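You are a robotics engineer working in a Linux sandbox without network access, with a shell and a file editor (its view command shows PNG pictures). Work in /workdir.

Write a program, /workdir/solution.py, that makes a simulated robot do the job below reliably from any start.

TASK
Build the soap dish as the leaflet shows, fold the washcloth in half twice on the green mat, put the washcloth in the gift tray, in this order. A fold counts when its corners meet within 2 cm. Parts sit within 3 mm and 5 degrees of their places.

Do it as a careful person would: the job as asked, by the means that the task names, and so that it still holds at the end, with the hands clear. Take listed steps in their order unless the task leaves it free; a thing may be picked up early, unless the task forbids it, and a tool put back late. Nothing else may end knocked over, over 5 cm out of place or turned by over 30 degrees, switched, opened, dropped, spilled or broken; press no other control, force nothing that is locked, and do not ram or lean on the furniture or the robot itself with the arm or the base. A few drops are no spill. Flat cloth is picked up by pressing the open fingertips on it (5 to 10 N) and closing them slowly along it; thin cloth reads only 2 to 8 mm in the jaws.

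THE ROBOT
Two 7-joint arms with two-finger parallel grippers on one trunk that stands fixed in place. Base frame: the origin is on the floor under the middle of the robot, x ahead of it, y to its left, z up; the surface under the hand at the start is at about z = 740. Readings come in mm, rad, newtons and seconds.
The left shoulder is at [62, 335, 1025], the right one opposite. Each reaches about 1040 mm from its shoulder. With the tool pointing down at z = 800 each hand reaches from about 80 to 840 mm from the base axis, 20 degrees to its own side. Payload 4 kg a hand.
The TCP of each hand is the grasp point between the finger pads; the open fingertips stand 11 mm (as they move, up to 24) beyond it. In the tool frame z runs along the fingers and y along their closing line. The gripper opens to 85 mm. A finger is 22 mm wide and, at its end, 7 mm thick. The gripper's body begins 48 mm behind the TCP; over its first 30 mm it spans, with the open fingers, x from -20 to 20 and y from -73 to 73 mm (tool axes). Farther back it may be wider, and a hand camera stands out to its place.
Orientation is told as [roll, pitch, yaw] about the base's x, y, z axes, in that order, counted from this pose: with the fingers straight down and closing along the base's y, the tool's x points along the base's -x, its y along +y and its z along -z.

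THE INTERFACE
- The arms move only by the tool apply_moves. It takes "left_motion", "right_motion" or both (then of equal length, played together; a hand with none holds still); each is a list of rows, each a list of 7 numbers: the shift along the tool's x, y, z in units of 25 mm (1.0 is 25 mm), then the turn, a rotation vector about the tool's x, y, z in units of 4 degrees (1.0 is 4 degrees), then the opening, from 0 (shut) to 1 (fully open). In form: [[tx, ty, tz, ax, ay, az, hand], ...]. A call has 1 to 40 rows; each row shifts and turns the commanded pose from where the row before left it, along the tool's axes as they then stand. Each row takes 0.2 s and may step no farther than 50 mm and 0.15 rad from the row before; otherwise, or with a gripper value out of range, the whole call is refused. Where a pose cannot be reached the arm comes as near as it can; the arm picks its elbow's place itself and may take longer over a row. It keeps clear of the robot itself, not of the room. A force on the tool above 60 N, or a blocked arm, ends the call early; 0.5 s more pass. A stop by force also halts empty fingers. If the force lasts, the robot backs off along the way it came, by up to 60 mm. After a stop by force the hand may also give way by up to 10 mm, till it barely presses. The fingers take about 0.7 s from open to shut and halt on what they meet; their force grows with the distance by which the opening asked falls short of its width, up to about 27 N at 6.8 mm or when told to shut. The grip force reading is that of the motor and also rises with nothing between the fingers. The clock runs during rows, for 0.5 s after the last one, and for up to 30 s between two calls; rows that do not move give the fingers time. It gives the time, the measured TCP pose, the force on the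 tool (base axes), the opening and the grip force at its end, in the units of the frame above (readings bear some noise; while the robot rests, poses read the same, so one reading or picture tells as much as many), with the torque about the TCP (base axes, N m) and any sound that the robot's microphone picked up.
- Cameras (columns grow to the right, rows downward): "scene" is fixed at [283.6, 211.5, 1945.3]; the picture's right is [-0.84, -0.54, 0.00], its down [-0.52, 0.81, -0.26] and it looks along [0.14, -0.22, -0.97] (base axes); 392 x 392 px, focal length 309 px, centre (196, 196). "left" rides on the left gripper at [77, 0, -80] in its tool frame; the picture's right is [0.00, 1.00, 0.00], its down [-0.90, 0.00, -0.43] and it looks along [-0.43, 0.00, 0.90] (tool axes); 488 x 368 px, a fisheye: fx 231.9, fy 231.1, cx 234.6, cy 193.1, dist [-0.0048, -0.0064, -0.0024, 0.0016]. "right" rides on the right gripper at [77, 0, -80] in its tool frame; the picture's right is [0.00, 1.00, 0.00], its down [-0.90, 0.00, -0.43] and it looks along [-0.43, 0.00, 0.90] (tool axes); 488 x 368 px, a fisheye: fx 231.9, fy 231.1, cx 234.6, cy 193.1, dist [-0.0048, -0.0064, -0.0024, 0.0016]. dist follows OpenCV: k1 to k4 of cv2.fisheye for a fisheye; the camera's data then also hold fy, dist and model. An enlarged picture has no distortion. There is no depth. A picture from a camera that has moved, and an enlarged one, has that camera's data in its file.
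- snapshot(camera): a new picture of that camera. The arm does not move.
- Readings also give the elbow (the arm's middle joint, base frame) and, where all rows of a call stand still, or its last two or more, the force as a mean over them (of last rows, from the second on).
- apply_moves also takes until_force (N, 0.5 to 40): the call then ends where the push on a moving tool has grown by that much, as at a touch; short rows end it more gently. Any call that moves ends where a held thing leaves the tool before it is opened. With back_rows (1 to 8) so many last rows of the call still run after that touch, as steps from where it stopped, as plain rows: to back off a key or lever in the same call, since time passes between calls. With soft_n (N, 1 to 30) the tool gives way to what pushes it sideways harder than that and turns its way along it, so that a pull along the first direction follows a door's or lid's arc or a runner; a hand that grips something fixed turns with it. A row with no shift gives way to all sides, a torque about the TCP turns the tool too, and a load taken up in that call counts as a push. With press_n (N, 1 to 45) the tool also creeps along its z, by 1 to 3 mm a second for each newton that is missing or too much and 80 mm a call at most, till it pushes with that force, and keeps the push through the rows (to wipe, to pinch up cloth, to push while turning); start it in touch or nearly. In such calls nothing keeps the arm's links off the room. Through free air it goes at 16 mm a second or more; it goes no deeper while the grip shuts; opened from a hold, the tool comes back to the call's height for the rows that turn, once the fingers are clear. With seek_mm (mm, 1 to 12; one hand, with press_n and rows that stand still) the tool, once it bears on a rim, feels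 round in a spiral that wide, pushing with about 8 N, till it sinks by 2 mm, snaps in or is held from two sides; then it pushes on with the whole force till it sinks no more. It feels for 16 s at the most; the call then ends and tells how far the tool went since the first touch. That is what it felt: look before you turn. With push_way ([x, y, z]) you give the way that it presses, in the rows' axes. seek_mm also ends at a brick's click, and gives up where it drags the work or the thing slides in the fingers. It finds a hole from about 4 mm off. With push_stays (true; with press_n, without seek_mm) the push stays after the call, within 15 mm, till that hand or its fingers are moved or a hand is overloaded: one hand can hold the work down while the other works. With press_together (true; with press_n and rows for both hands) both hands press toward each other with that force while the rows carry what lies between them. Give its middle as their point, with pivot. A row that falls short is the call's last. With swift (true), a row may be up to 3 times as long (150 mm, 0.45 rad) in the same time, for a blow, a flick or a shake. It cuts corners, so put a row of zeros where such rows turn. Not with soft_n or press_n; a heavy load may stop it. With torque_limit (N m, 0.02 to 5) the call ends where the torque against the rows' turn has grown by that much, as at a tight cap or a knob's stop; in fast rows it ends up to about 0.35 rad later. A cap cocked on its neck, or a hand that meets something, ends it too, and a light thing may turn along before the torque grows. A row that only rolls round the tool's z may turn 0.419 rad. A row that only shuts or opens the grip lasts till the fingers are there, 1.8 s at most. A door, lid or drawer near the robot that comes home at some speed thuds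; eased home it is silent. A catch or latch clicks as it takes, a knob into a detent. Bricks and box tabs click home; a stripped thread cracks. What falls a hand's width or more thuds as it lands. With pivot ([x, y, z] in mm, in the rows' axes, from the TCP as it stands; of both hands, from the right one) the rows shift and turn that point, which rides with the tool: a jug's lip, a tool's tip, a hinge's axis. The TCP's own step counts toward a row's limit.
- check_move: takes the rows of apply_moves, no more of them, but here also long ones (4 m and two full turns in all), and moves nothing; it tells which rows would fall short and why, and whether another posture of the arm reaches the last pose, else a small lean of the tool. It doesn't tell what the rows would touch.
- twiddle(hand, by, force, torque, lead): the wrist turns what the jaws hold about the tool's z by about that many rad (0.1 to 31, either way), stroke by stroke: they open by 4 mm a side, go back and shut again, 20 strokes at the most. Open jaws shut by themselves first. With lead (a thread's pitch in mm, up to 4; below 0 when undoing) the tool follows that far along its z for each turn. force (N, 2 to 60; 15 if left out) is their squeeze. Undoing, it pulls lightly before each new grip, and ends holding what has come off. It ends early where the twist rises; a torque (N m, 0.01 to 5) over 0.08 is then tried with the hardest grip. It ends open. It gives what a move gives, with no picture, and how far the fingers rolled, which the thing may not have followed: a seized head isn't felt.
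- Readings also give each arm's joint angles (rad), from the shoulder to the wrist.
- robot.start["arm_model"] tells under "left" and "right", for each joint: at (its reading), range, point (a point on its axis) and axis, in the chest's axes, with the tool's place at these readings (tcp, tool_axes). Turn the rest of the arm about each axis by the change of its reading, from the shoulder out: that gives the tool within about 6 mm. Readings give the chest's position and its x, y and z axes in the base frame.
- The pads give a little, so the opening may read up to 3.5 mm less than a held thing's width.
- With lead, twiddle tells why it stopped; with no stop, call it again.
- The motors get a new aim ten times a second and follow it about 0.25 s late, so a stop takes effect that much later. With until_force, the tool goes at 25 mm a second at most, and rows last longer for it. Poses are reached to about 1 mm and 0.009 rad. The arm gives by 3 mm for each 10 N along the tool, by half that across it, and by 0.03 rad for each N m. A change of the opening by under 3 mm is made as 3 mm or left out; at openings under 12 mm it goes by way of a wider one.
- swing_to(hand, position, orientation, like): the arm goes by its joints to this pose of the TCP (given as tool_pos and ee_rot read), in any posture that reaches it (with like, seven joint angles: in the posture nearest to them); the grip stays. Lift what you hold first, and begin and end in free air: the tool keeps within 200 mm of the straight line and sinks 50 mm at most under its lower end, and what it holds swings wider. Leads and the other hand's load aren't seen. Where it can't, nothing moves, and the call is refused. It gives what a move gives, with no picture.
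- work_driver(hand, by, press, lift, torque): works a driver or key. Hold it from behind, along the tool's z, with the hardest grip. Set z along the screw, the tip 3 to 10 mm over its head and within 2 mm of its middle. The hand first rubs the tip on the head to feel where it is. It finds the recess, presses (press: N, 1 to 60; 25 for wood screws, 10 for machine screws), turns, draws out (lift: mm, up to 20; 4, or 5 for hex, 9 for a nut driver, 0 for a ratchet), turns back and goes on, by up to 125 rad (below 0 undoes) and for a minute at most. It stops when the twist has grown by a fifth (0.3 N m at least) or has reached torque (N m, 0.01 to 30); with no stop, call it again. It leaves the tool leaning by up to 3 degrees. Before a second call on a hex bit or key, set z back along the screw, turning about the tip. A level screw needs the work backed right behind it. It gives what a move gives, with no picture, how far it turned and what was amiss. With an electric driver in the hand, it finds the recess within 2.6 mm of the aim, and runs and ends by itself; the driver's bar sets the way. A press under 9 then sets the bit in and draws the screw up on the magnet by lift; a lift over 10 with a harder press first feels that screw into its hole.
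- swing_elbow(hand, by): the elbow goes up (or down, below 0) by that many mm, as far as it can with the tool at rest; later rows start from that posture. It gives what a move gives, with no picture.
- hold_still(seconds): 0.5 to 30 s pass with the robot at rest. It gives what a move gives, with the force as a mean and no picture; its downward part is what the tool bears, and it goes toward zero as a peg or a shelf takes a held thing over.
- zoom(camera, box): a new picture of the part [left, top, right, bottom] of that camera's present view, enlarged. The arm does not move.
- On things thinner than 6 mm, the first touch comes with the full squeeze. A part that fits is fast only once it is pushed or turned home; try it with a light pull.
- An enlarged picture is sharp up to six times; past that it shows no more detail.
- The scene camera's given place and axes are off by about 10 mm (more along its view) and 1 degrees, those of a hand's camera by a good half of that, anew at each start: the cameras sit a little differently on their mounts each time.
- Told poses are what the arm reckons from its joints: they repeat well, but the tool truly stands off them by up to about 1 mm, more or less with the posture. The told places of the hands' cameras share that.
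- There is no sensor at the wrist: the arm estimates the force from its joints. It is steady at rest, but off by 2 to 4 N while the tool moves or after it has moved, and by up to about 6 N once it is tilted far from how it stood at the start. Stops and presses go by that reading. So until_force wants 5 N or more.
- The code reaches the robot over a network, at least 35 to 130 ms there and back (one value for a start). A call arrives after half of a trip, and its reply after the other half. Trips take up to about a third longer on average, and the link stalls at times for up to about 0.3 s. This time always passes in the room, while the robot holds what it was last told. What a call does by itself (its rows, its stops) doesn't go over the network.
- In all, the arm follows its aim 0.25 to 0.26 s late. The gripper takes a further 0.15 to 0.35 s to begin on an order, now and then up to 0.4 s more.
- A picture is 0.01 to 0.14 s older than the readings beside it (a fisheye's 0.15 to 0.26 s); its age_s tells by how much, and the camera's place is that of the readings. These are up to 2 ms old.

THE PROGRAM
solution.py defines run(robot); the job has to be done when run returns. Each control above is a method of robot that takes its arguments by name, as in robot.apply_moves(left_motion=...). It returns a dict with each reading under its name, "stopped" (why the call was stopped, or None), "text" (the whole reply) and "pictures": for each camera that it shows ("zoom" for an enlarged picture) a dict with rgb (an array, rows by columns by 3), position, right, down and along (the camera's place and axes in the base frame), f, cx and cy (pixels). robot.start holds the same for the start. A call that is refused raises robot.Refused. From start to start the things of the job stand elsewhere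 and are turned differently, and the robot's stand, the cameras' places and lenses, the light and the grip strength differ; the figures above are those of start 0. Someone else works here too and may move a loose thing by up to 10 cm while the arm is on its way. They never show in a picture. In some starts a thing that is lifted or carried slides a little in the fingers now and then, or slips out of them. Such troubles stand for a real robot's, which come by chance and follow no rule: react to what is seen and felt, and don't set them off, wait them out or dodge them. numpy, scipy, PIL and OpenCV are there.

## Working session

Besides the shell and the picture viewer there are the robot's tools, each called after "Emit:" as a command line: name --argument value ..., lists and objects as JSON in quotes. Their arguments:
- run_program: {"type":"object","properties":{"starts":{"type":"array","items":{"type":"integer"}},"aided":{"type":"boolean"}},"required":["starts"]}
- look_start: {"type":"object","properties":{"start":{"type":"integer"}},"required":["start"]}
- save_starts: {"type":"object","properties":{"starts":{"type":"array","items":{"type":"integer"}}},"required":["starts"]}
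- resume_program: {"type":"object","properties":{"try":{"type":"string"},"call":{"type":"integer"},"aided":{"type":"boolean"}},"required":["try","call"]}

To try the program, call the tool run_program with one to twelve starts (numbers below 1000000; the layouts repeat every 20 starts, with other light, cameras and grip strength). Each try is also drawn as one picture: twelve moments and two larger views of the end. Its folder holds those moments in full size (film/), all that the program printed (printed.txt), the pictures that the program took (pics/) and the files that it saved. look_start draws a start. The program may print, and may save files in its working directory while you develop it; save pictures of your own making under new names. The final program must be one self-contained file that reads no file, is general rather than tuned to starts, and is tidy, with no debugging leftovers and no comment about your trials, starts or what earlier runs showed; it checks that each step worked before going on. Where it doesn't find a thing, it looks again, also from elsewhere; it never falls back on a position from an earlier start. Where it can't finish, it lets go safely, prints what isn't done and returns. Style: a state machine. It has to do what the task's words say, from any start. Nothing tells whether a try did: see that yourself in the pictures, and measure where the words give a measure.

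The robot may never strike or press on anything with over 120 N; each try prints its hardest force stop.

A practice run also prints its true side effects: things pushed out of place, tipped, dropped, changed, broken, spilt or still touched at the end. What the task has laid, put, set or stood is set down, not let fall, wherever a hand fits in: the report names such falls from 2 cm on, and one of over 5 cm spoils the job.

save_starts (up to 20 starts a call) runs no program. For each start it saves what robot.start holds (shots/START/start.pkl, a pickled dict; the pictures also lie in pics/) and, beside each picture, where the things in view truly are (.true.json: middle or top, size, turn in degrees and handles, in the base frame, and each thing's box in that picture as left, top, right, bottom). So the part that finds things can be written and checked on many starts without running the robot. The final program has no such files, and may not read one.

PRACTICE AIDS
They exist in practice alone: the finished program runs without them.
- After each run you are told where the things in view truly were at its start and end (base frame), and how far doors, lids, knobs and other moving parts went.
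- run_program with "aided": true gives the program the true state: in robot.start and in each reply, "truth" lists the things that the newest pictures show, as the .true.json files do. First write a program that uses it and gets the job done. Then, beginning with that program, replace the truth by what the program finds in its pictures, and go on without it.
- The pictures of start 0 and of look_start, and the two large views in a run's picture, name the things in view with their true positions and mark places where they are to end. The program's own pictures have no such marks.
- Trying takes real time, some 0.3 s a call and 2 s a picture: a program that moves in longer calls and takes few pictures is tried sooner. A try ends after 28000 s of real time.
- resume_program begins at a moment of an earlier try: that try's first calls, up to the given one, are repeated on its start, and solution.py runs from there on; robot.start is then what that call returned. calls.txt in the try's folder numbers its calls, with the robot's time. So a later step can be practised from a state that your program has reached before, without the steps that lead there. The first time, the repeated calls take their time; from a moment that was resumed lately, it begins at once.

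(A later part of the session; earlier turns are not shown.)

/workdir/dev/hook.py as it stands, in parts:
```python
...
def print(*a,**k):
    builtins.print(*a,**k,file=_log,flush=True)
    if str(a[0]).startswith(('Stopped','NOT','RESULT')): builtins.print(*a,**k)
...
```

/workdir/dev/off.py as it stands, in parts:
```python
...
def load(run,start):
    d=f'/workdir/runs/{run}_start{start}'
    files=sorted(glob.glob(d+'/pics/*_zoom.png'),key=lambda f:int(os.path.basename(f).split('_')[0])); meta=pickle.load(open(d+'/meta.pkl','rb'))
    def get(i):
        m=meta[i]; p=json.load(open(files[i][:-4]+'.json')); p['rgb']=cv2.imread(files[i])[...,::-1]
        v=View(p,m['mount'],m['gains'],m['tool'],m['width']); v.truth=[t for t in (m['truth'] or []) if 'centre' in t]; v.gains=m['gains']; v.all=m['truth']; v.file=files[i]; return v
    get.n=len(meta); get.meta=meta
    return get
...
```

Emit:
run_program --starts '[160,161,162,163,165,166,167,168,169,171,172,176]' --aided true

```text
start 160: the program ran to its end; ended at 183 s after 83 calls; force stops 0; side effects: none; picture: runs/067_start160/film.png
truly, at the start (base frame, mm): soap dish frame middle [432.0, -258.0, 748.0], turned -102.0 degrees; wooden slat middle [583.0, -214.0, 754.0], turned -177.0 degrees; wooden slat middle [585.0, -252.0, 754.0], turned -177.0 degrees; wooden slat middle [587.0, -290.0, 754.0], turned -177.0 degrees; wooden slat middle [589.0, -328.0, 754.0], turned -177.0 degrees; wooden slat middle [591.0, -366.0, 754.0], turned -177.0 degrees; wooden slat middle [592.0, -404.0, 754.0], turned -177.0 degrees; violet soap bar middle [681.0, -305.0, 757.0], turned -87.0 degrees; washcloth middle [547.0, 248.0, 758.0], its own corners [[599.0, 202.0, 743.0], [500.0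, 245.0, 743.0], [451.0, 346.0, 752.0], [683.0, 275.0, 745.0]], 44% lying open; green mat top [734.0, -80.0, 740.0], turned 90.0 degrees; gift tray top [634.0, -307.0, 745.0], turned -87.0 degrees; gift tray middle [634.0, -307.0, 752.0], turned -87.0 degrees
truly, at the end (base frame, mm): soap dish frame middle [432.0, -258.0, 748.0], turned -102.0 degrees; wooden slat middle [583.0, -213.0, 754.0], turned -176.0 degrees; wooden slat middle [582.0, -252.0, 754.0], turned -178.0 degrees; wooden slat middle [585.0, -290.0, 754.0], turned -178.0 degrees; wooden slat middle [565.0, -357.0, 754.0], turned -180.0 degrees; wooden slat middle [590.0, -369.0, 754.0], turned -180.0 degrees; wooden slat middle [592.0, -404.0, 754.0], turned -177.0 degrees; violet soap bar middle [681.0, -305.0, 757.0], turned -87.0 degrees; washcloth middle [651.0, -270.0, 774.0], its own corners [[597.0, -313.0, 764.0], [588.0, -324.0, 780.0], [593.0, -333.0, 769.0], [594.0, -329.0, 762.0]], 25% lying open; green mat top [734.0, -80.0, 740.0], turned 90.0 degrees; gift tray top [634.0, -307.0, 745.0], turned -87.0 degrees; gift tray middle [634.0, -307.0, 752.0], turned -87.0 degrees; wing nut middle [661.0, -650.0, 758.0], turned -180.0 degrees; leaflet middle [915.0, -109.0, 873.0], turned -92.0 degrees
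RESULT 1  |[ 1 11 -7] [  2  10 -14] |spread 20/15 |spread 21/20

start 161: the program ran to its end; ended at 188 s after 87 calls; force stops 0; side effects: none; picture: runs/067_start161/film.png
truly, at the start (base frame, mm): soap dish frame middle [333.0, -227.0, 748.0], turned -94.0 degrees; wooden slat middle [530.0, -198.0, 754.0], turned 168.0 degrees; wooden slat middle [522.0, -235.0, 754.0], turned 168.0 degrees; wooden slat middle [515.0, -272.0, 754.0], turned 168.0 degrees; wooden slat middle [507.0, -309.0, 754.0], turned 168.0 degrees; wooden slat middle [499.0, -347.0, 754.0], turned 168.0 degrees; wooden slat middle [492.0, -384.0, 754.0], turned 168.0 degrees; violet soap bar middle [602.0, -309.0, 757.0], turned -102.0 degrees; washcloth middle [467.0, 223.0, 758.0], its own corners [[523.0, 182.0, 743.0], [420.0, 212.0, 743.0], [359.0, 307.0, 748.0], [596.0, 271.0, 744.0]], 44% lying open; green mat top [634.0, -80.0, 740.0], turned 90.0 degrees; gift tray top [556.0, -300.0, 745.0], turned -102.0 degrees; gift tray middle [556.0, -300.0, 752.0], turned -102.0 degrees; leaflet middle [845.0, -6.0, 873.0], turned -86.0 degrees; wing nut middle [561.0, -650.0, 758.0], turned 180.0 degrees
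truly, at the end (base frame, mm): soap dish frame middle [333.0, -227.0, 748.0], turned -94.0 degrees; wooden slat middle [514.0, -195.0, 754.0], turned 168.0 degrees; wooden slat middle [522.0, -235.0, 754.0], turned 168.0 degrees; wooden slat middle [510.0, -273.0, 754.0], turned 167.0 degrees; wooden slat middle [477.0, -332.0, 754.0], turned 166.0 degrees; wooden slat middle [498.0, -350.0, 754.0], turned 166.0 degrees; wooden slat middle [492.0, -384.0, 754.0], turned 168.0 degrees; violet soap bar middle [606.0, -310.0, 757.0], turned -103.0 degrees; washcloth middle [588.0, -268.0, 774.0], its own corners [[539.0, -289.0, 771.0], [510.0, -306.0, 786.0], [515.0, -314.0, 766.0], [519.0, -310.0, 763.0]], 26% lying open; green mat top [634.0, -80.0, 740.0], turned 90.0 degrees; gift tray top [556.0, -300.0, 745.0], turned -102.0 degrees; gift tray middle [556.0, -300.0, 752.0], turned -102.0 degrees; wing nut middle [561.0, -650.0, 758.0], turned 180.0 degrees
RESULT 2  |[ -1  11 -13] [  6  12 -15 |spread 23/13 |spread 37/35 |spread 37/35

start 162: the program ran to its end; ended at 181 s after 83 calls; force stops 0; side effects: none; picture: runs/067_start162/film.png
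truly, at the start (base frame, mm): soap dish frame middle [411.0, -317.0, 748.0], turned -86.0 degrees; wooden slat middle [729.0, -369.0, 754.0], turned 88.0 degrees; wooden slat middle [691.0, -368.0, 754.0], turned 88.0 degrees; wooden slat middle [653.0, -367.0, 754.0], turned 88.0 degrees; wooden slat middle [615.0, -365.0, 754.0], turned 88.0 degrees; wooden slat middle [577.0, -364.0, 754.0], turned 88.0 degrees; wooden slat middle [539.0, -363.0, 754.0], turned 88.0 degrees; violet soap bar middle [630.0, -459.0, 757.0], turned 178.0 degrees; washcloth middle [625.0, 111.0, 760.0], its own corners [[663.0, 51.0, 743.0], [581.0, 117.0, 743.0], [564.0, 231.0, 749.0], [749.0, 118.0, 745.0]], 41% lying open; green mat top [734.0, -180.0, 740.0], turned 90.0 degrees; gift tray top [632.0, -412.0, 745.0], turned 178.0 degrees; gift tray middle [632.0, -412.0, 752.0], turned 178.0 degrees
truly, at the end (base frame, mm): soap dish frame middle [411.0, -317.0, 748.0], turned -86.0 degrees; wooden slat middle [728.0, -370.0, 754.0], turned 88.0 degrees; wooden slat middle [690.0, -369.0, 754.0], turned 88.0 degrees; wooden slat middle [652.0, -366.0, 754.0], turned 89.0 degrees; wooden slat middle [613.0, -366.0, 754.0], turned 89.0 degrees; wooden slat middle [576.0, -365.0, 754.0], turned 88.0 degrees; wooden slat middle [538.0, -364.0, 754.0], turned 88.0 degrees; violet soap bar middle [597.0, -490.0, 757.0], turned 179.0 degrees; washcloth middle [664.0, -390.0, 770.0], its own corners [[605.0, -436.0, 752.0], [599.0, -444.0, 769.0], [601.0, -454.0, 752.0], [602.0, -448.0, 749.0]], 27% lying open; green mat top [734.0, -180.0, 740.0], turned 90.0 degrees; gift tray top [631.0, -413.0, 745.0], turned 178.0 degrees; gift tray middle [631.0, -413.0, 752.0], turned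 178.0 degrees; wing nut middle [661.0, -750.0, 758.0], turned 180.0 degrees
RESULT 0  |[-1  6 -9] [  5  10 -13] |spread 20/17 |spread 21/18

start 163: the program ran to its end; ended at 185 s after 83 calls; force stops 0; side effects: none; picture: runs/067_start163/film.png
truly, at the start (base frame, mm): soap dish frame middle [434.0, -207.0, 748.0], turned -100.0 degrees; wooden slat middle [574.0, -157.0, 754.0], turned 178.0 degrees; wooden slat middle [573.0, -195.0, 754.0], turned 178.0 degrees; wooden slat middle [572.0, -233.0, 754.0], turned 178.0 degrees; wooden slat middle [571.0, -271.0, 754.0], turned 178.0 degrees; wooden slat middle [570.0, -309.0, 754.0], turned 178.0 degrees; wooden slat middle [569.0, -347.0, 754.0], turned 178.0 degrees; violet soap bar middle [664.0, -255.0, 757.0], turned -92.0 degrees; washcloth middle [597.0, 313.0, 760.0], its own corners [[641.0, 257.0, 743.0], [552.0, 315.0, 743.0], [521.0, 425.0, 749.0], [722.0, 326.0, 745.0]], 41% lying open; green mat top [734.0, -30.0, 740.0], turned 90.0 degrees; gift tray top [617.0, -253.0, 745.0], turned -92.0 degrees; gift tray middle [617.0, -253.0, 752.0], turned -92.0 degrees; leaflet middle [903.0, 24.0, 873.0], turned -82.0 degrees
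truly, at the end (base frame, mm): soap dish frame middle [434.0, -207.0, 748.0], turned -100.0 degrees; wooden slat middle [574.0, -156.0, 754.0], turned -180.0 degrees; wooden slat middle [568.0, -196.0, 754.0], turned 177.0 degrees; wooden slat middle [567.0, -234.0, 754.0], turned 177.0 degrees; wooden slat middle [544.0, -300.0, 754.0], turned 177.0 degrees; wooden slat middle [569.0, -313.0, 754.0], turned 178.0 degrees; wooden slat middle [569.0, -347.0, 754.0], turned 178.0 degrees; violet soap bar middle [668.0, -255.0, 757.0], turned -93.0 degrees; washcloth middle [641.0, -217.0, 774.0], its own corners [[587.0, -257.0, 766.0], [572.0, -272.0, 787.0], [578.0, -277.0, 771.0], [583.0, -271.0, 765.0]], 25% lying open; green mat top [734.0, -30.0, 740.0], turned 90.0 degrees; gift tray top [617.0, -254.0, 745.0], turned -92.0 degrees; gift tray middle [617.0, -254.0, 752.0], turned -92.0 degrees; wing nut middle [661.0, -600.0, 758.0], turned -180.0 degrees
RESULT 1  |[ 1  9 -9] [  2  10 -13] |spread 20/9  |spread 30/22

start 165: the program ran to its end; ended at 191 s after 83 calls; force stops 0; side effects: none; picture: runs/067_start165/film.png
truly, at the start (base frame, mm): soap dish frame middle [434.0, -139.0, 748.0], turned -86.0 degrees; wooden slat middle [681.0, -355.0, 754.0], turned -11.0 degrees; wooden slat middle [688.0, -318.0, 754.0], turned -11.0 degrees; wooden slat middle [695.0, -281.0, 754.0], turned -11.0 degrees; wooden slat middle [702.0, -243.0, 754.0], turned -11.0 degrees; wooden slat middle [709.0, -206.0, 754.0], turned -11.0 degrees; wooden slat middle [717.0, -169.0, 754.0], turned -11.0 degrees; violet soap bar middle [608.0, -245.0, 757.0], turned 79.0 degrees; washcloth middle [510.0, 292.0, 759.0], its own corners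 [[559.0, 238.0, 743.0], [463.0, 286.0, 743.0], [424.0, 389.0, 750.0], [633.0, 325.0, 745.0]], 43% lying open; green mat top [734.0, -30.0, 740.0], turned 90.0 degrees; gift tray top [654.0, -253.0, 745.0], turned 79.0 degrees; gift tray middle [654.0, -253.0, 752.0], turned 79.0 degrees
truly, at the end (base frame, mm): soap dish frame middle [434.0, -139.0, 748.0], turned -86.0 degrees; wooden slat middle [681.0, -355.0, 754.0], turned -11.0 degrees; wooden slat middle [688.0, -318.0, 754.0], turned -11.0 degrees; wooden slat middle [688.0, -286.0, 754.0], turned -11.0 degrees; wooden slat middle [705.0, -241.0, 754.0], turned -13.0 degrees; wooden slat middle [709.0, -206.0, 754.0], turned -11.0 degrees; wooden slat middle [716.0, -169.0, 754.0], turned -11.0 degrees; violet soap bar middle [570.0, -268.0, 757.0], turned 79.0 degrees; washcloth middle [677.0, -219.0, 768.0], its own corners [[612.0, -258.0, 748.0], [605.0, -265.0, 766.0], [607.0, -277.0, 756.0], [608.0, -269.0, 751.0]], 27% lying open; green mat top [734.0, -30.0, 740.0], turned 90.0 degrees; gift tray top [654.0, -253.0, 745.0], turned 79.0 degrees; gift tray middle [654.0, -253.0, 752.0], turned 79.0 degrees; wing nut middle [661.0, -600.0, 758.0], turned -180.0 degrees
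RESULT 0  |[  1   8 -10] [  1   9 -16 |spread 22/16 |spread 21/20

start 166: the program ran to its end; ended at 184 s after 83 calls; force stops 0; side effects: none; picture: runs/067_start166/film.png
truly, at the start (base frame, mm): soap dish frame middle [440.0, -342.0, 748.0], turned -93.0 degrees; wooden slat middle [583.0, -227.0, 754.0], turned -167.0 degrees; wooden slat middle [592.0, -264.0, 754.0], turned -167.0 degrees; wooden slat middle [600.0, -301.0, 754.0], turned -167.0 degrees; wooden slat middle [608.0, -338.0, 754.0], turned -167.0 degrees; wooden slat middle [617.0, -376.0, 754.0], turned -167.0 degrees; wooden slat middle [625.0, -413.0, 754.0], turned -167.0 degrees; violet soap bar middle [695.0, -299.0, 757.0], turned -77.0 degrees; washcloth middle [556.0, 181.0, 759.0], its own corners [[615.0, 139.0, 743.0], [512.0, 170.0, 743.0], [454.0, 273.0, 747.0], [681.0, 227.0, 745.0]], 44% lying open; green mat top [734.0, -130.0, 740.0], turned 90.0 degrees; gift tray top [649.0, -310.0, 745.0], turned -77.0 degrees; gift tray middle [649.0, -310.0, 752.0], turned -77.0 degrees
truly, at the end (base frame, mm): soap dish frame middle [440.0, -342.0, 748.0], turned -93.0 degrees; wooden slat middle [583.0, -226.0, 754.0], turned -165.0 degrees; wooden slat middle [589.0, -265.0, 754.0], turned -169.0 degrees; wooden slat middle [599.0, -302.0, 754.0], turned -167.0 degrees; wooden slat middle [590.0, -370.0, 754.0], turned -169.0 degrees; wooden slat middle [617.0, -377.0, 754.0], turned -169.0 degrees; wooden slat middle [625.0, -413.0, 754.0], turned -167.0 degrees; violet soap bar middle [696.0, -299.0, 757.0], turned -77.0 degrees; washcloth middle [657.0, -266.0, 774.0], its own corners [[618.0, -319.0, 751.0], [614.0, -341.0, 784.0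], [623.0, -343.0, 764.0], [618.0, -334.0, 758.0]], 26% lying open; green mat top [734.0, -130.0, 740.0], turned 90.0 degrees; gift tray top [649.0, -310.0, 745.0], turned -77.0 degrees; gift tray middle [649.0, -310.0, 752.0], turned -77.0 degrees
RESULT 1  |[  1   8 -10] [  1   9 -13 |spread 22/16 |spread 40/25

start 167: the program ran to its end; ended at 197 s after 83 calls; force stops 0; side effects: none; picture: runs/067_start167/film.png
truly, at the start (base frame, mm): soap dish frame middle [381.0, -215.0, 748.0], turned 58.0 degrees; wooden slat middle [647.0, -299.0, 754.0], turned -4.0 degrees; wooden slat middle [650.0, -261.0, 754.0], turned -4.0 degrees; wooden slat middle [653.0, -223.0, 754.0], turned -4.0 degrees; wooden slat middle [656.0, -186.0, 754.0], turned -4.0 degrees; wooden slat middle [659.0, -148.0, 754.0], turned -4.0 degrees; wooden slat middle [661.0, -110.0, 754.0], turned -4.0 degrees; violet soap bar middle [562.0, -198.0, 757.0], turned 86.0 degrees; washcloth middle [552.0, 328.0, 760.0], its own corners [[601.0, 277.0, 743.0], [507.0, 330.0, 743.0], [472.0, 438.0, 748.0], [681.0, 342.0, 745.0]], 41% lying open; green mat top [684.0, 20.0, 740.0], turned 90.0 degrees; gift tray top [609.0, -201.0, 745.0], turned 86.0 degrees; gift tray middle [609.0, -201.0, 752.0], turned 86.0 degrees; wing nut middle [611.0, -550.0, 758.0], turned 180.0 degrees; wing nut middle [611.0, -600.0, 758.0], turned 180.0 degrees; short wall middle [759.0, -550.0, 773.0], turned 180.0 degrees; short wall middle [759.0, -600.0, 773.0], turned 180.0 degrees
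truly, at the end (base frame, mm): soap dish frame middle [381.0, -215.0, 748.0], turned 58.0 degrees; wooden slat middle [646.0, -300.0, 754.0], turned -4.0 degrees; wooden slat middle [649.0, -262.0, 754.0], turned -4.0 degrees; wooden slat middle [646.0, -229.0, 754.0], turned -8.0 degrees; wooden slat middle [657.0, -185.0, 754.0], turned -5.0 degrees; wooden slat middle [657.0, -149.0, 754.0], turned -4.0 degrees; wooden slat middle [660.0, -111.0, 754.0], turned -4.0 degrees; violet soap bar middle [526.0, -227.0, 757.0], turned 86.0 degrees; washcloth middle [632.0, -166.0, 768.0], its own corners [[571.0, -203.0, 748.0], [564.0, -216.0, 770.0], [566.0, -232.0, 758.0], [563.0, -223.0, 754.0]], 27% lying open; green mat top [684.0, 20.0, 740.0], turned 90.0 degrees; gift tray top [607.0, -202.0, 745.0], turned 86.0 degrees; gift tray middle [607.0, -202.0, 752.0], turned 86.0 degrees; wing nut middle [611.0, -550.0, 758.0], turned 180.0 degrees
RESULT 2  |[  3   8 -11] [  2   9 -12 |spread 29/17 |spread 31/29

start 168: the program ran to its end; ended at 189 s after 83 calls; force stops 0; side effects: none; picture: runs/067_start168/film.png
truly, at the start (base frame, mm): soap dish frame middle [332.0, -294.0, 748.0], turned -84.0 degrees; wooden slat middle [485.0, -311.0, 754.0], turned 179.0 degrees; wooden slat middle [485.0, -349.0, 754.0], turned 179.0 degrees; wooden slat middle [485.0, -387.0, 754.0], turned 179.0 degrees; wooden slat middle [484.0, -425.0, 754.0], turned 179.0 degrees; wooden slat middle [484.0, -463.0, 754.0], turned 179.0 degrees; wooden slat middle [483.0, -501.0, 754.0], turned 179.0 degrees; violet soap bar middle [577.0, -407.0, 757.0], turned -91.0 degrees; washcloth middle [505.0, 182.0, 759.0], its own corners [[553.0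, 131.0, 743.0], [456.0, 179.0, 743.0], [421.0, 283.0, 749.0], [627.0, 209.0, 745.0]], 42% lying open; green mat top [634.0, -180.0, 740.0], turned 90.0 degrees; gift tray top [530.0, -407.0, 745.0], turned -91.0 degrees; gift tray middle [530.0, -407.0, 752.0], turned -91.0 degrees; wing nut middle [561.0, -750.0, 758.0], turned 180.0 degrees; wing nut middle [561.0, -800.0, 758.0], turned 180.0 degrees; short wall middle [709.0, -750.0, 773.0], turned 180.0 degrees; wing nut middle [561.0, -850.0, 758.0], turned 180.0 degrees
truly, at the end (base frame, mm): soap dish frame middle [332.0, -294.0, 748.0], turned -84.0 degrees; wooden slat middle [485.0, -310.0, 754.0], turned -178.0 degrees; wooden slat middle [485.0, -349.0, 754.0], turned 179.0 degrees; wooden slat middle [481.0, -388.0, 754.0], turned 179.0 degrees; wooden slat middle [458.0, -455.0, 754.0], turned 177.0 degrees; wooden slat middle [482.0, -468.0, 754.0], turned 177.0 degrees; wooden slat middle [483.0, -501.0, 754.0], turned 179.0 degrees; violet soap bar middle [579.0, -407.0, 757.0], turned -91.0 degrees; washcloth middle [550.0, -369.0, 774.0], its own corners [[498.0, -408.0, 763.0], [484.0, -422.0, 779.0], [493.0, -436.0, 764.0], [493.0, -424.0, 756.0]], 26% lying open; green mat top [634.0, -180.0, 740.0], turned 90.0 degrees; gift tray top [530.0, -407.0, 745.0], turned -91.0 degrees; gift tray middle [530.0, -407.0, 752.0], turned -91.0 degrees; wing nut middle [561.0, -750.0, 758.0], turned 180.0 degrees
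RESULT 0  |[ 2 10 -9] [  1  10 -14] |spread 21/16 |spread 28/28

start 169: the program ran to its end; ended at 187 s after 86 calls; force stops 0; side effects: none; picture: runs/067_start169/film.png
truly, at the start (base frame, mm): soap dish frame middle [384.0, -295.0, 748.0], turned -105.0 degrees; wooden slat middle [542.0, -210.0, 754.0], turned -179.0 degrees; wooden slat middle [542.0, -248.0, 754.0], turned -179.0 degrees; wooden slat middle [543.0, -286.0, 754.0], turned -179.0 degrees; wooden slat middle [544.0, -324.0, 754.0], turned -179.0 degrees; wooden slat middle [544.0, -362.0, 754.0], turned -179.0 degrees; wooden slat middle [545.0, -400.0, 754.0], turned -179.0 degrees; violet soap bar middle [636.0, -304.0, 757.0], turned -89.0 degrees; washcloth middle [515.0, 217.0, 761.0], its own corners [[556.0, 159.0, 743.0], [473.0, 228.0, 743.0], [458.0, 340.0, 750.0], [638.0, 212.0, 745.0]], 40% lying open; green mat top [684.0, -80.0, 740.0], turned 90.0 degrees; gift tray top [589.0, -304.0, 745.0], turned -89.0 degrees; gift tray middle [589.0, -304.0, 752.0], turned -89.0 degrees; leaflet middle [831.0, -76.0, 873.0], turned -93.0 degrees; wing nut middle [611.0, -650.0, 758.0], turned -180.0 degrees; wing nut middle [611.0, -700.0, 758.0], turned -180.0 degrees; short wall middle [759.0, -650.0, 773.0], turned -180.0 degrees
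truly, at the end (base frame, mm): soap dish frame middle [384.0, -295.0, 748.0], turned -105.0 degrees; wooden slat middle [542.0, -210.0, 754.0], turned -179.0 degrees; wooden slat middle [542.0, -248.0, 754.0], turned -179.0 degrees; wooden slat middle [543.0, -286.0, 754.0], turned -179.0 degrees; wooden slat middle [544.0, -324.0, 754.0], turned -179.0 degrees; wooden slat middle [544.0, -362.0, 754.0], turned -179.0 degrees; wooden slat middle [545.0, -400.0, 754.0], turned -179.0 degrees; violet soap bar middle [636.0, -304.0, 757.0], turned -89.0 degrees; washcloth middle [423.0, -63.0, 754.0], its own corners [[358.0, -106.0, 743.0], [357.0, -119.0, 759.0], [362.0, -133.0, 750.0], [354.0, -113.0, 748.0]], 28% lying open; green mat top [684.0, -80.0, 740.0], turned 90.0 degrees; gift tray top [589.0, -304.0, 745.0], turned -89.0 degrees; gift tray middle [589.0, -304.0, 752.0], turned -89.0 degrees
RESULT 1  |[  3   8 -10] [  1   8 -14 |spread 28/27 |spread 28/27

start 171: the program ran to its end; ended at 177 s after 83 calls; force stops 0; side effects: none; picture: runs/067_start171/film.png
truly, at the start (base frame, mm): soap dish frame middle [338.0, -264.0, 748.0], turned -81.0 degrees; wooden slat middle [478.0, -260.0, 754.0], turned 180.0 degrees; wooden slat middle [478.0, -298.0, 754.0], turned 180.0 degrees; wooden slat middle [478.0, -336.0, 754.0], turned 180.0 degrees; wooden slat middle [478.0, -374.0, 754.0], turned 180.0 degrees; wooden slat middle [478.0, -412.0, 754.0], turned 180.0 degrees; wooden slat middle [478.0, -450.0, 754.0], turned 180.0 degrees; violet soap bar middle [571.0, -355.0, 757.0], turned -90.0 degrees; washcloth middle [455.0, 195.0, 759.0], its own corners [[515.0, 155.0, 743.0], [397.0, 172.0, 744.0], [344.0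, 257.0, 745.0], [568.0, 236.0, 744.0]], 38% lying open; green mat top [634.0, -130.0, 740.0], turned 90.0 degrees; gift tray top [524.0, -355.0, 745.0], turned -90.0 degrees; gift tray middle [524.0, -355.0, 752.0], turned -90.0 degrees; leaflet middle [785.0, -50.0, 873.0], turned -85.0 degrees; wing nut middle [561.0, -700.0, 758.0], turned 180.0 degrees
truly, at the end (base frame, mm): soap dish frame middle [338.0, -264.0, 748.0], turned -81.0 degrees; wooden slat middle [478.0, -260.0, 754.0], turned 180.0 degrees; wooden slat middle [478.0, -298.0, 754.0], turned 180.0 degrees; wooden slat middle [478.0, -336.0, 754.0], turned 180.0 degrees; wooden slat middle [478.0, -374.0, 754.0], turned 180.0 degrees; wooden slat middle [478.0, -412.0, 754.0], turned 180.0 degrees; wooden slat middle [478.0, -450.0, 754.0], turned 180.0 degrees; violet soap bar middle [571.0, -355.0, 757.0], turned -90.0 degrees; washcloth middle [449.0, -37.0, 752.0], its own corners [[384.0, -90.0, 743.0], [385.0, -87.0, 762.0], [385.0, -103.0, 756.0], [383.0, -97.0, 749.0]], 28% lying open; green mat top [634.0, -130.0, 740.0], turned 90.0 degrees; gift tray top [524.0, -355.0, 745.0], turned -90.0 degrees; gift tray middle [524.0, -355.0, 752.0], turned -90.0 degrees
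RESULT 0  |[  0   7 -10] [  2   8 -14 |spread 20/15 |spread 19/16

start 172: the program ran to its end; ended at 351 s after 154 calls; force stops 0; side effects: none; picture: runs/067_start172/film.png
truly, at the start (base frame, mm): soap dish frame middle [420.0, -295.0, 748.0], turned -84.0 degrees; wooden slat middle [740.0, -215.0, 754.0], turned 95.0 degrees; wooden slat middle [702.0, -218.0, 754.0], turned 95.0 degrees; wooden slat middle [664.0, -221.0, 754.0], turned 95.0 degrees; wooden slat middle [626.0, -225.0, 754.0], turned 95.0 degrees; wooden slat middle [588.0, -228.0, 754.0], turned 95.0 degrees; wooden slat middle [551.0, -231.0, 754.0], turned 95.0 degrees; violet soap bar middle [653.0, -316.0, 757.0], turned -175.0 degrees; washcloth middle [608.0, 115.0, 761.0], its own corners [[644.0, 52.0, 743.0], [566.0, 126.0, 743.0], [558.0, 240.0, 747.0], [733.0, 107.0, 745.0]], 40% lying open; green mat top [734.0, -180.0, 740.0], turned 90.0 degrees; gift tray top [649.0, -269.0, 745.0], turned -175.0 degrees; gift tray middle [649.0, -269.0, 752.0], turned -175.0 degrees
truly, at the end (base frame, mm): soap dish frame middle [420.0, -295.0, 748.0], turned -84.0 degrees; wooden slat middle [739.0, -216.0, 754.0], turned 95.0 degrees; wooden slat middle [695.0, -229.0, 754.0], turned 99.0 degrees; wooden slat middle [665.0, -221.0, 754.0], turned 97.0 degrees; wooden slat middle [610.0, -227.0, 751.0], turned 94.0 degrees; wooden slat middle [587.0, -229.0, 754.0], turned 95.0 degrees; wooden slat middle [550.0, -232.0, 754.0], turned 95.0 degrees; violet soap bar middle [624.0, -351.0, 757.0], turned -175.0 degrees; washcloth middle [682.0, -247.0, 767.0], its own corners [[623.0, -315.0, 749.0], [623.0, -317.0, 758.0], [620.0, -312.0, 764.0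], [632.0, -289.0, 748.0]], 25% lying open; green mat top [734.0, -180.0, 740.0], turned 90.0 degrees; gift tray top [648.0, -270.0, 745.0], turned -175.0 degrees; gift tray middle [648.0, -270.0, 752.0], turned -175.0 degrees; wing nut middle [661.0, -750.0, 758.0], turned -180.0 degrees; leaflet middle [918.0, -165.0, 873.0], turned -87.0 degrees; wing nut middle [661.0, -800.0, 758.0], turned -180.0 degrees; short wall middle [809.0, -750.0, 773.0], turned -180.0 degrees
RESULT 1  |[ 18  -3 -12] [-1  0 -7] |[  5 -15  12] [  1 -15   5 |spread 22/15 |spread 31/29

start 176: the program ran to its end; ended at 183 s after 83 calls; force stops 0; side effects: none; picture: runs/067_start176/film.png
truly, at the start (base frame, mm): soap dish frame middle [487.0, -182.0, 748.0], turned -77.0 degrees; wooden slat middle [629.0, -168.0, 754.0], turned -178.0 degrees; wooden slat middle [630.0, -206.0, 754.0], turned -178.0 degrees; wooden slat middle [632.0, -244.0, 754.0], turned -178.0 degrees; wooden slat middle [633.0, -282.0, 754.0], turned -178.0 degrees; wooden slat middle [634.0, -320.0, 754.0], turned -178.0 degrees; wooden slat middle [636.0, -358.0, 754.0], turned -178.0 degrees; violet soap bar middle [725.0, -259.0, 757.0], turned -88.0 degrees; washcloth middle [637.0, 291.0, 759.0], its own corners [[693.0, 246.0, 743.0], [592.0, 282.0, 743.0], [544.0, 391.0, 748.0], [760.0, 331.0, 745.0]], 43% lying open; green mat top [784.0, -30.0, 740.0], turned 90.0 degrees; gift tray top [678.0, -261.0, 745.0], turned -88.0 degrees; gift tray middle [678.0, -261.0, 752.0], turned -88.0 degrees
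truly, at the end (base frame, mm): soap dish frame middle [487.0, -182.0, 748.0], turned -77.0 degrees; wooden slat middle [629.0, -167.0, 754.0], turned -177.0 degrees; wooden slat middle [629.0, -206.0, 754.0], turned -178.0 degrees; wooden slat middle [629.0, -244.0, 754.0], turned -178.0 degrees; wooden slat middle [609.0, -311.0, 754.0], turned 179.0 degrees; wooden slat middle [633.0, -324.0, 754.0], turned 179.0 degrees; wooden slat middle [636.0, -358.0, 754.0], turned -178.0 degrees; violet soap bar middle [728.0, -259.0, 757.0], turned -88.0 degrees; washcloth middle [697.0, -224.0, 774.0], its own corners [[648.0, -269.0, 763.0], [635.0, -283.0, 788.0], [641.0, -292.0, 771.0], [642.0, -284.0, 768.0]], 26% lying open; green mat top [784.0, -30.0, 740.0], turned 90.0 degrees; gift tray top [678.0, -261.0, 745.0], turned -88.0 degrees; gift tray middle [678.0, -261.0, 752.0], turned -88.0 degrees; leaflet middle [940.0, -92.0, 873.0], turned -99.0 degrees; wing nut middle [711.0, -600.0, 758.0], turned -180.0 degrees
RESULT 2  |[  0   5 -12] [  2   7 -13 |spread 27/15 |spread 31/24
```

```bash
cd /workdir; python3 dev/fs.py 067 | grep -v "^ *P w" | cut -c1-200; grep -h "^ *P w" <(python3 dev/fs.py 067) | cut -c1-150; ls dev/p*.py; cat dev/p2.py
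```

```text
160: o o
   o03 F1 R 1,11 L 2,10 sl 17,-8 | w6.9/7.6 a 1,11 41 -6,-2,18 b 1,14 T25 sl 0,9 z 0,5,14,18 z0 5 S15 D20 g15.5/15.5
161: o o
   o03 F1 R -1,11 L 6,12 sl 17,-9 | w8.5/7.5 a 1,12 41 -2,-1,23 b 1,13 T25 sl 1,1 z 0,6,14,23 z0 3 S13 D23 g16.1/16.1
162: o o
   o03 F1 R -1,6 L 5,10 sl 17,-7 | w7.6/7.2 a 0,7 41 0,-1,19 b 1,17 T24 sl 1,1 z 0,6,12,19 z0 3 S17 D20 g15.9/15.9
163: o o
   o03 F1 R 1,9 L 2,10 sl 16,-6 | w8.1/12.0 a 1,9 41 1,1,20 b -2,8 T17 sl 3,3 z 0,5,11,20 z0 3 S9 D20 g11.2/9.2
165: o o
   o03 F1 R 1,8 L 1,9 sl 14,-6 | w7.7/7.7 a 3,7 41 0,3,20 b 2,13 T21 sl 2,2 z 0,7,15,20 z0 3 S16 D22 g18.6/13.2
166: o o
   o03 F1 R 1,8 L 1,9 sl 17,-7 | w7.5/9.3 a 3,8 41 0,6,21 b -1,10 T18 sl 2,0 z 0,6,9,21 z0 3 S16 D22 g17.1/10.7
167: o o
   o03 F1 R 3,8 L 2,9 sl 18,-5 | w8.4/9.1 a 4,7 41 -3,-3,29 b 0,17 T24 sl 6,-4 z 0,6,18,29 z0 3 S17 D29 g19.3/19.3
168: o o
   o03 F1 R 2,10 L 1,10 sl 15,-7 | w8.0/7.7 a 3,10 41 1,-2,17 b -1,16 T26 sl 3,3 z 0,6,16,17 z0 5 S16 D21 g16.9/16.9
169: o o
   o03 F1 R 3,8 L 1,8 sl 16,-8 | w7.1/6.8 a 4,7 41 1,13,16 b -5,14 T21 sl 4,-4 z 0,5,7,16 z0 3 S27 D28 g19.5/10.2
171: o o
   o03 F1 R 0,7 L 2,8 sl 16,-7 | w8.3/8.0 a 1,8 41 -1,-1,19 b 0,15 T23 sl 2,4 z 0,6,14,19 z0 3 S15 D20 g17.4/17.4
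172: o o o
   o03 F1 R 18,-3 L -1,0 sl 5,0 X[128 260 137 274] 8.1 o o o
   o30 F1 R -5,15 L -1,15 sl 13,14 | w8.4/7.6 a -4,14 41 -9,2,20 b 1,11 T25 sl -1,9 z 0,5,16,20 z0 4 S15 D22 g14.7/10.2
176: o o
   o03 F1 R 0,5 L 2,7 sl 17,-6 | w8.3/9.9 a 2,4 41 -3,-8,26 b -1,15 T19 sl 3,3 z 0,8,16,26 z0 3 S15 D27 g17.4/17.4
        P w9.2 a 3,16 41 9,11,16 b -5,9 T25 z 0,-2,5,16 z0 24 S20 D21 X[131 149 145 121] 10.1 SH
        P w8.5 a 20,21 41 29,17,15 b -5,8 T33 z 0,-8,-5,15 z0 31 S35 D37 X[115 124 127 129] 42.8
        P w8.5 a 20,21 41 29,17,15 b -5,8 T33 z 0,-8,-5,15 z0 31 S35 D37 X[142 142 129 138] 8.5 SH
        P w8.4 a 3,12 41 6,8,17 b -2,10 T22 z 0,-3,0,17 z0 12 S18 D21 X[140 151 133 140] 4.7 SH
        P w9.6 a 4,14 41 15,15,21 b -6,5 T19 z 0,-1,5,21 z0 26 S22 D30 X[147 147 123 129] 8.5 SH
        P w9.7 a 4,11 41 7,7,18 b -2,12 T23 z 0,3,8,18 z0 8 S20 D21 X[138 150 139 144] 5.1 SH
        P w8.7 a 0,15 41 4,22,33 b -9,2 T19 z 0,7,13,33 z0 11 S25 D40 X[132 152 147 128] 10.1 SH
        P w9.1 a 8,20 41 7,13,22 b -2,16 T36 z 0,6,10,22 z0 8 S29 D31 X[135 155 141 146] 6.1 SH
        P w8.8 a 5,16 41 14,14,16 b -9,14 T30 z 0,-7,1,16 z0 23 S28 D28 X[151 148 126 132] 8.6 SH
        P w7.1/6.8 a 4,7 41 1,13,16 b -5,14 T21 z 0,5,7,16 z0 3 S27 D28 g21.8/10.5
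        P w8.3/8.0 a 1,7 41 -1,-3,19 b 0,16 T23 z 0,6,13,19 z0 3 S16 D19 g17.6/17.6
        P w8.8 a 9,26 41 12,23,16 b -3,5 T32 z 0,1,10,16 z0 8 S29 D31 g32.8/4.6
        P w9.3 a 6,15 41 13,14,25 b -6,9 T24 z 0,5,8,25 z0 23 S24 D31 X[133 153 148 125] 10.5 SH
dev/p1.py
dev/p2.py
dev/pk.py
START=int(os.getcwd().split('start')[-1])
F2=FOLDS[1]
FV=[('A',F2),('B',F2._replace(pinch=Pinch(52,8,3.0,(0.13,0.38)),lanes={'left':Lane(1,(46,20),(6,-3),0.38),'right':Lane(-1,(46,20),(6,-3),0.75)}))]
class Test(Job):
    cyc=0
    def inspect_dish(self): return self.plan_work if self.work is None else None
    def find_cloth(self):
        if self.arms.reading['t']>300 and self.folds==0: return None
        k=self.folds; nxt=Job.find_cloth(self)
        if k==0: return nxt
        self.folds=k; q=self.cloth.quad()[0]; hand=hand_for(self.spot)
        if q is None: return None
        for way in ([3*PI/4,-3*PI/4] if k==1 else [self.open_way]):
            print('    corner',k); self.arms.look(hand,[*(q[np.argmax(q@unit(way))]-20*unit(way)),MAT+10*k],80)
        if k==1:
            name,FOLDS[1]=FV[(START+self.cyc)%2]; print('    variant',name)
            return self.fold
        c=q[np.argmax(q@unit(self.open_way))]
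        p=pose(*(c+[10,-130]),MAT+165,PI/2,0.0); p[:3]-=tool_axes(p)@CAMERA
        self.arms.move({'left':[PARKED['left']],'right':[raised(p,80)]},width=85); self.arms.go('right',p,rest=2)
        print('    corner',k); self.arms.look('right',[*(c-12*unit(self.open_way)),MAT+12],55)
        self.arms.go('right',raised(self.arms.place('right'),120))
        self.cyc+=1
        return self.shake_out if self.cyc<2 and self.arms.reading['t']<200 else None
def run(robot):
    j=Test(robot); j.run(j.get_ready)
```

```bash
cd /workdir; cat dev/hem3.py; echo ----; cat dev/hem.py; grep -h "cloth 1 " runs/06[267]_start*/log.txt | awk '{print $3,$(NF-4),$(NF-3),$(NF-2),$(NF-1),$NF}' | tr '\n' ';' | cut -c1-2500
```

```text
import warnings; warnings.simplefilter('ignore')
import sys; sys.path.insert(0,'/workdir/dev')
from off import *
R=pickle.load(open('/tmp/hem.pkl','rb'))
def hem2(view, corner, out, along):
    depths, runs, slants = np.arange(-4, 48, 0.25), np.arange(-10, 11), np.linspace(-0.4, 0.4, 17)
    sharpness = []
    for slant in slants:
        points = corner[:2] - (depths + slant * runs[:, None])[..., None] * out + (runs[:, None, None] - 19) * along
        colours = view.colours(view.project(np.dstack([points, np.full(points.shape[:2], corner[2])])))
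        sharpness.append(ndimage.gaussian_filter1d(np.log(colours[..., 1] + 5).mean(0), 2, order=1))
    best = np.max(sharpness, axis=0)
    lines = np.flatnonzero((best == ndimage.maximum_filter1d(best, 9)) & (best > max(0.55 * best[depths > 4].max(), 0.015)))
    if not len(lines): return math.inf
    return depths[lines[-1]] + 14 * slants[np.argmax(sharpness, axis=0)[lines[-1]]]
X=[]
for r in R:
    c,h,_,f=r['corners']; top=(c-r['C'][3,:2])@r['out']; e=hem2(r['v'],r['pt'],r['out'],r['along']); e0=hem_depth(r['v'],r['pt'],r['out'],r['along'])
    bot=(c-r['C'][:3,:2])@r['out']; side=(c-r['C'][:,:2])@r['along']
    X.append((r['S'],top,e,e0,length(c-f),length(c-h),length(h-_),length(_-f),r['pt'][2]>770,np.ptp(np.r_[bot,top]),np.ptp(side),bot.max()))
    if r['S']>19 or r['S']<12 : print(r['run'],r['st'],r['n'],np.round(X[-1],1))
X=np.array(X); X=X[X[:,0]<60]
print('top err new',(X[:,2]-X[:,1]).mean(),(X[:,2]-X[:,1]).std(),'old',(X[:,3]-X[:,1]).mean(),(X[:,3]-X[:,1]).std())
for t in (0,1):
  Y=X[(X[:,8]==t)&(X[:,0]<30)]; print(t,len(Y),'S',Y[:,0].mean(),Y[:,0].std(),'out',Y[:,9].mean(),'side',Y[:,10].mean(),Y[:,10].max())
  for cols in ([2],[2,4],[2,4,5]):
    A=np.c_[Y[:,cols],np.ones(len(Y))]; w=np.linalg.lstsq(A,Y[:,0],rcond=None)[0]; print('  ',cols,w,(A@w-Y[:,0]).std())
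  g=np.maximum(Y[:,2]+2,2*Y[:,4]-254.5-Y[:,2]-2); print('   formula',(g-Y[:,0]).mean(),(g-Y[:,0]).std(), np.c_[g,Y[:,0]][(g>17)|(Y[:,0]>18)].round().astype(int).tolist())
----
import warnings; warnings.simplefilter('ignore')
import sys; sys.path.insert(0,'/workdir/dev')
from off import *
from multiprocessing import Pool
def one(d):
    run,st=os.path.basename(d).split('_start'); out=[]
    g=load(run,st); L=open(d+'/log.txt').read().split('\n'); cv=cloth_views(run,st); k=-1
    for i,l in enumerate(L):
        if l.startswith('    cloth '): k+=1
        if l.startswith('    gap'):
            n=int(L[i-1].split()[1][:-1]); v=g(n); v0,o,C=cv(k)
            corners,_=o.quad(); corner,hem_end,_,fold_end=np.roll(corners,-np.argmin(length(corners-C[:,:2].mean(0))),axis=0)
            outw,along=unit(heading(corner-fold_end)),unit(heading(corner-hem_end))
            floor=745 if C[:,2].min()>746.5 and corner[1]<-200 else 740
            pt=np.r_[corner,floor+HEM_HEIGHT]; C=C[np.argsort(C[:,2])]
            S=length(C[:,None,:2]-C[None,:,:2]).max()
            out.append(dict(run=run,st=st,n=n,file=v.file,pt=pt,out=outw,along=along,C=C,S=S,corners=np.array([corner,hem_end,_,fold_end]),v=v))
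    return out
if __name__=='__main__':
    D=[d for r in sys.argv[1:] for d in sorted(glob.glob(f'/workdir/runs/{r}_start*')) if os.path.exists(d+'/log.txt')]
    R=sum(Pool(8).map(one,D),[]); pickle.dump(R,open('/tmp/hem.pkl','wb')); print(len(R))
1 [132. 278. 130. 271.] 6.3;1 [132. 281. 130. 265.] 8.2;1 [133. 278. 130. 266.] 6.3;1 [134. 275. 131. 266.] 5.9;1 [133. 274. 131. 266.] 4.9;1 [134. 273. 131. 266.] 5.8;1 [133. 279. 130. 268.] 6.5;1 [134. 277. 130. 272.] 3.4;1 [132. 276. 130. 270.] 4.0;1 [131. 275. 130. 271.] 4.4;1 [130. 278. 129. 270.] 4.6;1 [132. 276. 130. 271.] 3.2;1 [133. 277. 128. 272.] 4.0;1 [132. 276. 129. 272.] 3.1;1 [131. 274. 131. 270.] 3.6;1 [131. 279. 130. 267.] 8.2;1 [134. 277. 128. 272.] 3.5;1 [131. 275. 130. 272.] 2.9;1 [130. 274. 129. 271.] 5.6;1 [130. 275. 129. 271.] 4.0;1 [133. 277. 130. 270.] 3.8;1 [130. 279. 129. 273.] 6.6;1 [130. 276. 129. 271.] 3.9;1 [133. 278. 130. 272.] 4.1;1 [131. 276. 130. 271.] 4.5;1 [132. 274. 130. 272.] 2.4;1 [133. 273. 128. 270.] 2.9;None [133. 272. 126. 269.] 3.6;1 [131. 278. 127. 265.] 7.8;1 [134. 278. 130. 271.] 3.5;1 [133. 277. 132. 273.] 3.6;1 [132. 276. 129. 271.] 3.2;1 [130. 275. 131. 271.] 4.3;1 [132. 276. 130. 270.] 2.7;1 [131. 276. 130. 271.] 3.0;1 [132. 277. 128. 269.] 5.4;1 [131. 277. 131. 272.] 4.2;1 [132. 278. 130. 271.] 5.2;1 [131. 278. 131. 271.] 4.3;1 [131. 278. 131. 272.] 4.4;1 [133. 276. 128. 271.] 3.9;1 [134. 277. 129. 271.] 5.1;1 [133. 277. 130. 272.] 3.1;1 [133. 275. 129. 272.] 3.2;1 [132. 276. 131. 271.] 4.0;1 [134. 275. 128. 271.] 2.9;1 [131. 276. 129. 271.] 2.4;1 [131. 276. 130. 271.] 3.0;1 [131. 275. 127. 271.] 3.0;1 [133. 276. 129. 272.] 2.5;None [128. 260. 137. 274.] 8.1;1 [130. 275. 129. 267.] 7.0;1 [132. 273. 130. 270.] 2.8;
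```

```bash
cd /workdir; grep -A14 "^fold" runs/067_start169/log.txt | tail -32; grep -A25 "^pack" runs/067_start171/log.txt | head -40; grep -A25 "^pack" runs/067_start169/log.txt | head -30
```

```text
fold 89.5
    lies [-6. -8.] -0.06
      [view 14]
    agrees 91 1.0
      [view 15]
    agrees 91 1.0
    touch [(np.float64(0.1), 1.7), (np.float64(0.5), -0.5)]
    pinch [(np.float64(-0.8), 6.5, 4.1), (np.float64(-0.3), 7.9, 4.4)]
    lifted [4.1, 4.1]
    pinched [4.1, 4.1]
    down [4.1, 4.1]
    open [72.8, 72.8]
find_cloth 112.2
      [view 16]
    cloth 1 1 [431.  15.] area 0.504 [131. 275. 127. 271.] 3.0
--
fold 116.2
    lies [-6. -9.] 0.06
      [view 17]
    agrees 102 1.0
      [view 18]
    agrees 95 1.0
    touch [(np.float64(2.1), 0.5), (np.float64(2.0), 0.0)]
    pinch [(np.float64(1.9), 8.0, 7.1), (np.float64(2.8), 8.5, 7.7)]
    lifted [7.1, 7.1]
    pinched [7.1, 7.1]
    down [7.1, 6.8]
    open [72.4, 72.1]
find_cloth 142.0
      [view 19]
    cloth 2 2 [425. -66.] area 0.263 [135. 142. 131. 134.] 6.8
pack 148.3
find_cloth 155.9
  !! left hand out of reach, approached as far as the arm can: row 10 (row 10: the arm would meet the other arm; short by 16.0 mm and 0.0 rad)
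  !! strained {'left': array([-4.81, 55.48,  8.8 ,  0.  , -0.03,  0.  ]), 'right': array([ 121.3 ,  364.2 , -119.5 ,   -0.  ,    0.01,   -0.02])}
      [view 21]
    cloth 2 2 [451. -37.] area 0.261 [130. 144. 133. 134.] 3.3
    TRUE open 0.28 spread 19/16 [[0, 4, 3], [1, 7, 22], [1, -9, 16], [-1, -3, 9]]
check_corners 172.4
    corner
      [view 22]
    gap 17.6 top 17.6
RESULT 0  |[  0   7 -10] [  2   8 -14 |spread 20/15 |spread 19/16
pack 155.3
    turn 0.06
  !! right hand out of reach, approached as far as the arm can: row 8 (row 8: joint 6, 7 at its end (1 is at the shoulder); short by 3.0 mm and 0.017 rad)
  !! strained {'left': array([ 0.1,  0. , -0.2,  0. ,  0. , -0. ]), 'right': array([-1.78, -2.76, 55.52,  0.  ,  0.01,  0.02])}
survey 161.5
      [view 21]
      [view 22]
      [view 23]
    edge 322.61467007306595
inspect_dish 181.4
plan_work 181.4
    work [508.    36.13]
find_cloth 181.4
      [view 24]
    cloth 2 2 [426. -66.] area 0.265 [135. 143. 132. 135.] 6.9
    TRUE open 0.28 spread 28/27 [[0, 12, 3], [-1, -1, 19], [4, -15, 10], [-4, 5, 8]]
check_corners 185.0
    corner
      [view 25]
    gap 21.8 top 10.5
RESULT 1  |[  3   8 -10] [  1   8 -14 |spread 28/27 |spread 28/27
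```

```bash
cd /workdir; sed -n 55,80p runs/067_start169/calls.txt | cut -c1-260; python3 - <<'E'
import pickle
s=pickle.load(open('/workdir/shots/0/start.pkl','rb'))
for h in ('left','right'):
    m=s['arm_model'][h]; print(h,[j['range'] for j in m['joints']] if 'joints' in m else m)
E
grep -l "at its end" runs/06[0-7]_start*/log.txt; grep -h -B3 "out of reach" runs/06[2-7]_start*/log.txt | grep -v "view\|agrees" | cut -c1-170 | head -70
```

```text
55 116.2 s zoom
56 122.9 s apply_moves
57 122.9 s zoom
58 123.0 s zoom
59 125.3 s apply_moves
60 126.7 s apply_moves
61 128.2 s apply_moves
62 131.6 s apply_moves
63 132.9 s apply_moves
64 136.5 s apply_moves
65 140.0 s apply_moves
66 142.0 s apply_moves
67 150.8 s apply_moves
68 150.8 s zoom
69 155.3 s apply_moves
70 155.3 s zoom
71 157.8 s apply_moves
72 160.1 s apply_moves
73 161.5 s apply_moves
74 162.2 s apply_moves
75 163.2 s apply_moves
76 163.9 s apply_moves
77 176.9 s swing_to
78 179.3 s apply_moves
79 179.3 s zoom
80 181.4 s apply_moves
left {'at': [0.41731, 0.3173, -0.44139, 1.49802, 0.13666, 1.35595, 2.27329], 'range': [[-3.05433, 3.05433], [-2.19911, 2.19911], [-3.05433, 3.05433], [0.03491, 2.53073], [-3.05433, 3.05433], [-2.04204, 2.04204], [-3.05433, 3.05433]], 'point': [[60.0, 330.0, -128.4], [62.2, 334.9, 0.0], [124.8, 314.1, 199.9], [180.1, 283.3, 400.6], [306.9, 123.6, 357.2], [373.7, 44.5, 334.8], [373.6, 44.2, 167.3]], 'axis': [[0.0, 0.0, -1.0], [0.4053, 0.9142, 0.0], [0.2852, -0.1264, 0.9501], [0.7375, 0.6621, -0.1333], [0.6313, -0.746, -0.2122], [0.7633, 0.646, -0.0002], [0.0005, -0.0009, -1.0]], 'slides': [False, False, False, False, False, False, False], 'tcp': [373.7, 44.1, 25.3], 'tool_axes': [[-1.0, 0.0001, -0.0005], [0.0001, 1.0, -0.0009], [0.0005, -0.0009, -1.0]]}
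right {'at': [0.67143, 0.49306, 1.2254, 1.53467, -0.46565, 1.44042, -2.56476], 'range': [[-3.05433, 3.05433], [-2.19911, 2.19911], [-3.05433, 3.05433], [0.03491, 2.53073], [-3.05433, 3.05433], [-2.04204, 2.04204], [-3.05433, 3.05433]], 'point': [[60.0, -330.0, -128.4], [63.3, -334.2, 0.0], [145.3, -277.2, 185.3], [226.1, -210.3, 367.8], [402.2, -317.9, 338.2], [490.4, -375.0, 324.6], [490.7, -375.0, 157.1]], 'axis': [[0.0, 0.0, 1.0], [-0.6221, 0.7829, 0.0], [-0.3706, -0.2945, -0.8809], [0.4382, 0.7807, -0.4454], [-0.8317, 0.5401, 0.1284], [0.5446, 0.8387, -0.0001], [-0.0013, 0.0009, 1.0]], 'slides': [False, False, False, False, False, False, False], 'tcp': [490.9, -375.1, 15.1], 'tool_axes': [[-1.0, -0.0009, -0.0013], [-0.0009, 1.0, -0.0009], [0.0013, -0.0009, -1.0]]}
runs/062_start113/log.txt
runs/067_start169/log.txt
    touch [(np.float64(2.8), 0.6), (np.float64(7.4), 5.9)]
survey 918.9
  !! right hand out of reach, approached as far as the arm can: row 1 (row 1: the arm would meet the other arm; short by 6.0 mm and 0.0 rad)
  !! strained {'right': array([-42.23, 559.3 , -76.1 ,  -0.07,  -0.82,   3.06])}
  !! right hand out of reach, approached as far as the arm can: row 1 (row 1: the arm would meet the other arm; short by 40.0 mm and 0.0 rad)
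  !! strained {'right': array([-42.23, 359.2 , -76.5 ,  -0.07,  -0.82,   3.06])}
  !! right hand out of reach, approached as far as the arm can: row 1 (row 1: the arm would meet the other arm; short by 40.0 mm and 0.0 rad)
  !! strained {'right': array([-42.23, 729.2 , -76.4 ,  -0.07,  -0.82,   3.06])}
  !! right hand out of reach, approached as far as the arm can: row 1 (row 1: the arm would meet the other arm; short by 40.0 mm and 0.0 rad)
  !! strained {'right': array([117.77, 559.2 , -76.4 ,  -0.07,  -0.82,   3.06])}
  !! right hand out of reach, approached as far as the arm can: row 1 (row 1: the arm would meet the other arm; short by 40.0 mm and 0.0 rad)
  !! strained {'right': array([117.77, 359.2 , -76.4 ,  -0.07,  -0.82,   3.06])}
  !! right hand out of reach, approached as far as the arm can: row 1 (row 1: the arm would meet the other arm; short by 40.0 mm and 0.0 rad)
  !! strained {'right': array([117.77, 729.2 , -76.4 ,  -0.07,  -0.82,   3.06])}
  !! right hand out of reach, approached as far as the arm can: row 1 (row 1: the arm would meet the other arm; short by 40.0 mm and 0.0 rad)
  !! strained {'right': array([-182.23,  559.2 ,  -76.4 ,   -0.07,   -0.82,    3.06])}
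  !! right hand out of reach, approached as far as the arm can: row 1 (row 1: the arm would meet the other arm; short by 40.0 mm and 0.0 rad)
  !! strained {'right': array([-182.23,  359.2 ,  -76.4 ,   -0.07,   -0.82,    3.06])}
  !! right hand out of reach, approached as far as the arm can: row 1 (row 1: the arm would meet the other arm; short by 40.0 mm and 0.0 rad)
--
Stopped: the tray was not found
leave 929.1
  !! left hand out of reach, approached as far as the arm can: row 7 (row 7: the arm would meet the other arm; short by 19.0 mm and 0.017 rad)
--
    in tray 198.0
pack 1218.5
    turn 0.05
  !! right hand out of reach, approached as far as the arm can: row 8 (row 8: joint 6, 7 at its end (1 is at the shoulder); short by 23.0 mm and 0.07 rad)
--
RESULT in None
RESULT set() [[545.1, 307.3, 930.8, 0.2, -0.14, 3.07], [459.8, 278.7, 927.0, -0.06, -0.62, 6.2]]
  !! right hand out of reach, approached as far as the arm can: row 1 (row 1: the arm would meet the other arm; short by 27.0 mm and 0.0 rad)
--
    gap 19.5 top 10.2
pack 155.3
    turn 0.06
  !! right hand out of reach, approached as far as the arm can: row 8 (row 8: joint 6, 7 at its end (1 is at the shoulder); short by 3.0 mm and 0.017 rad)
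--
    gap 17.4 top 17.4
pack 148.3
find_cloth 155.9
  !! left hand out of reach, approached as far as the arm can: row 10 (row 10: the arm would meet the other arm; short by 16.0 mm and 0.0 rad)
```

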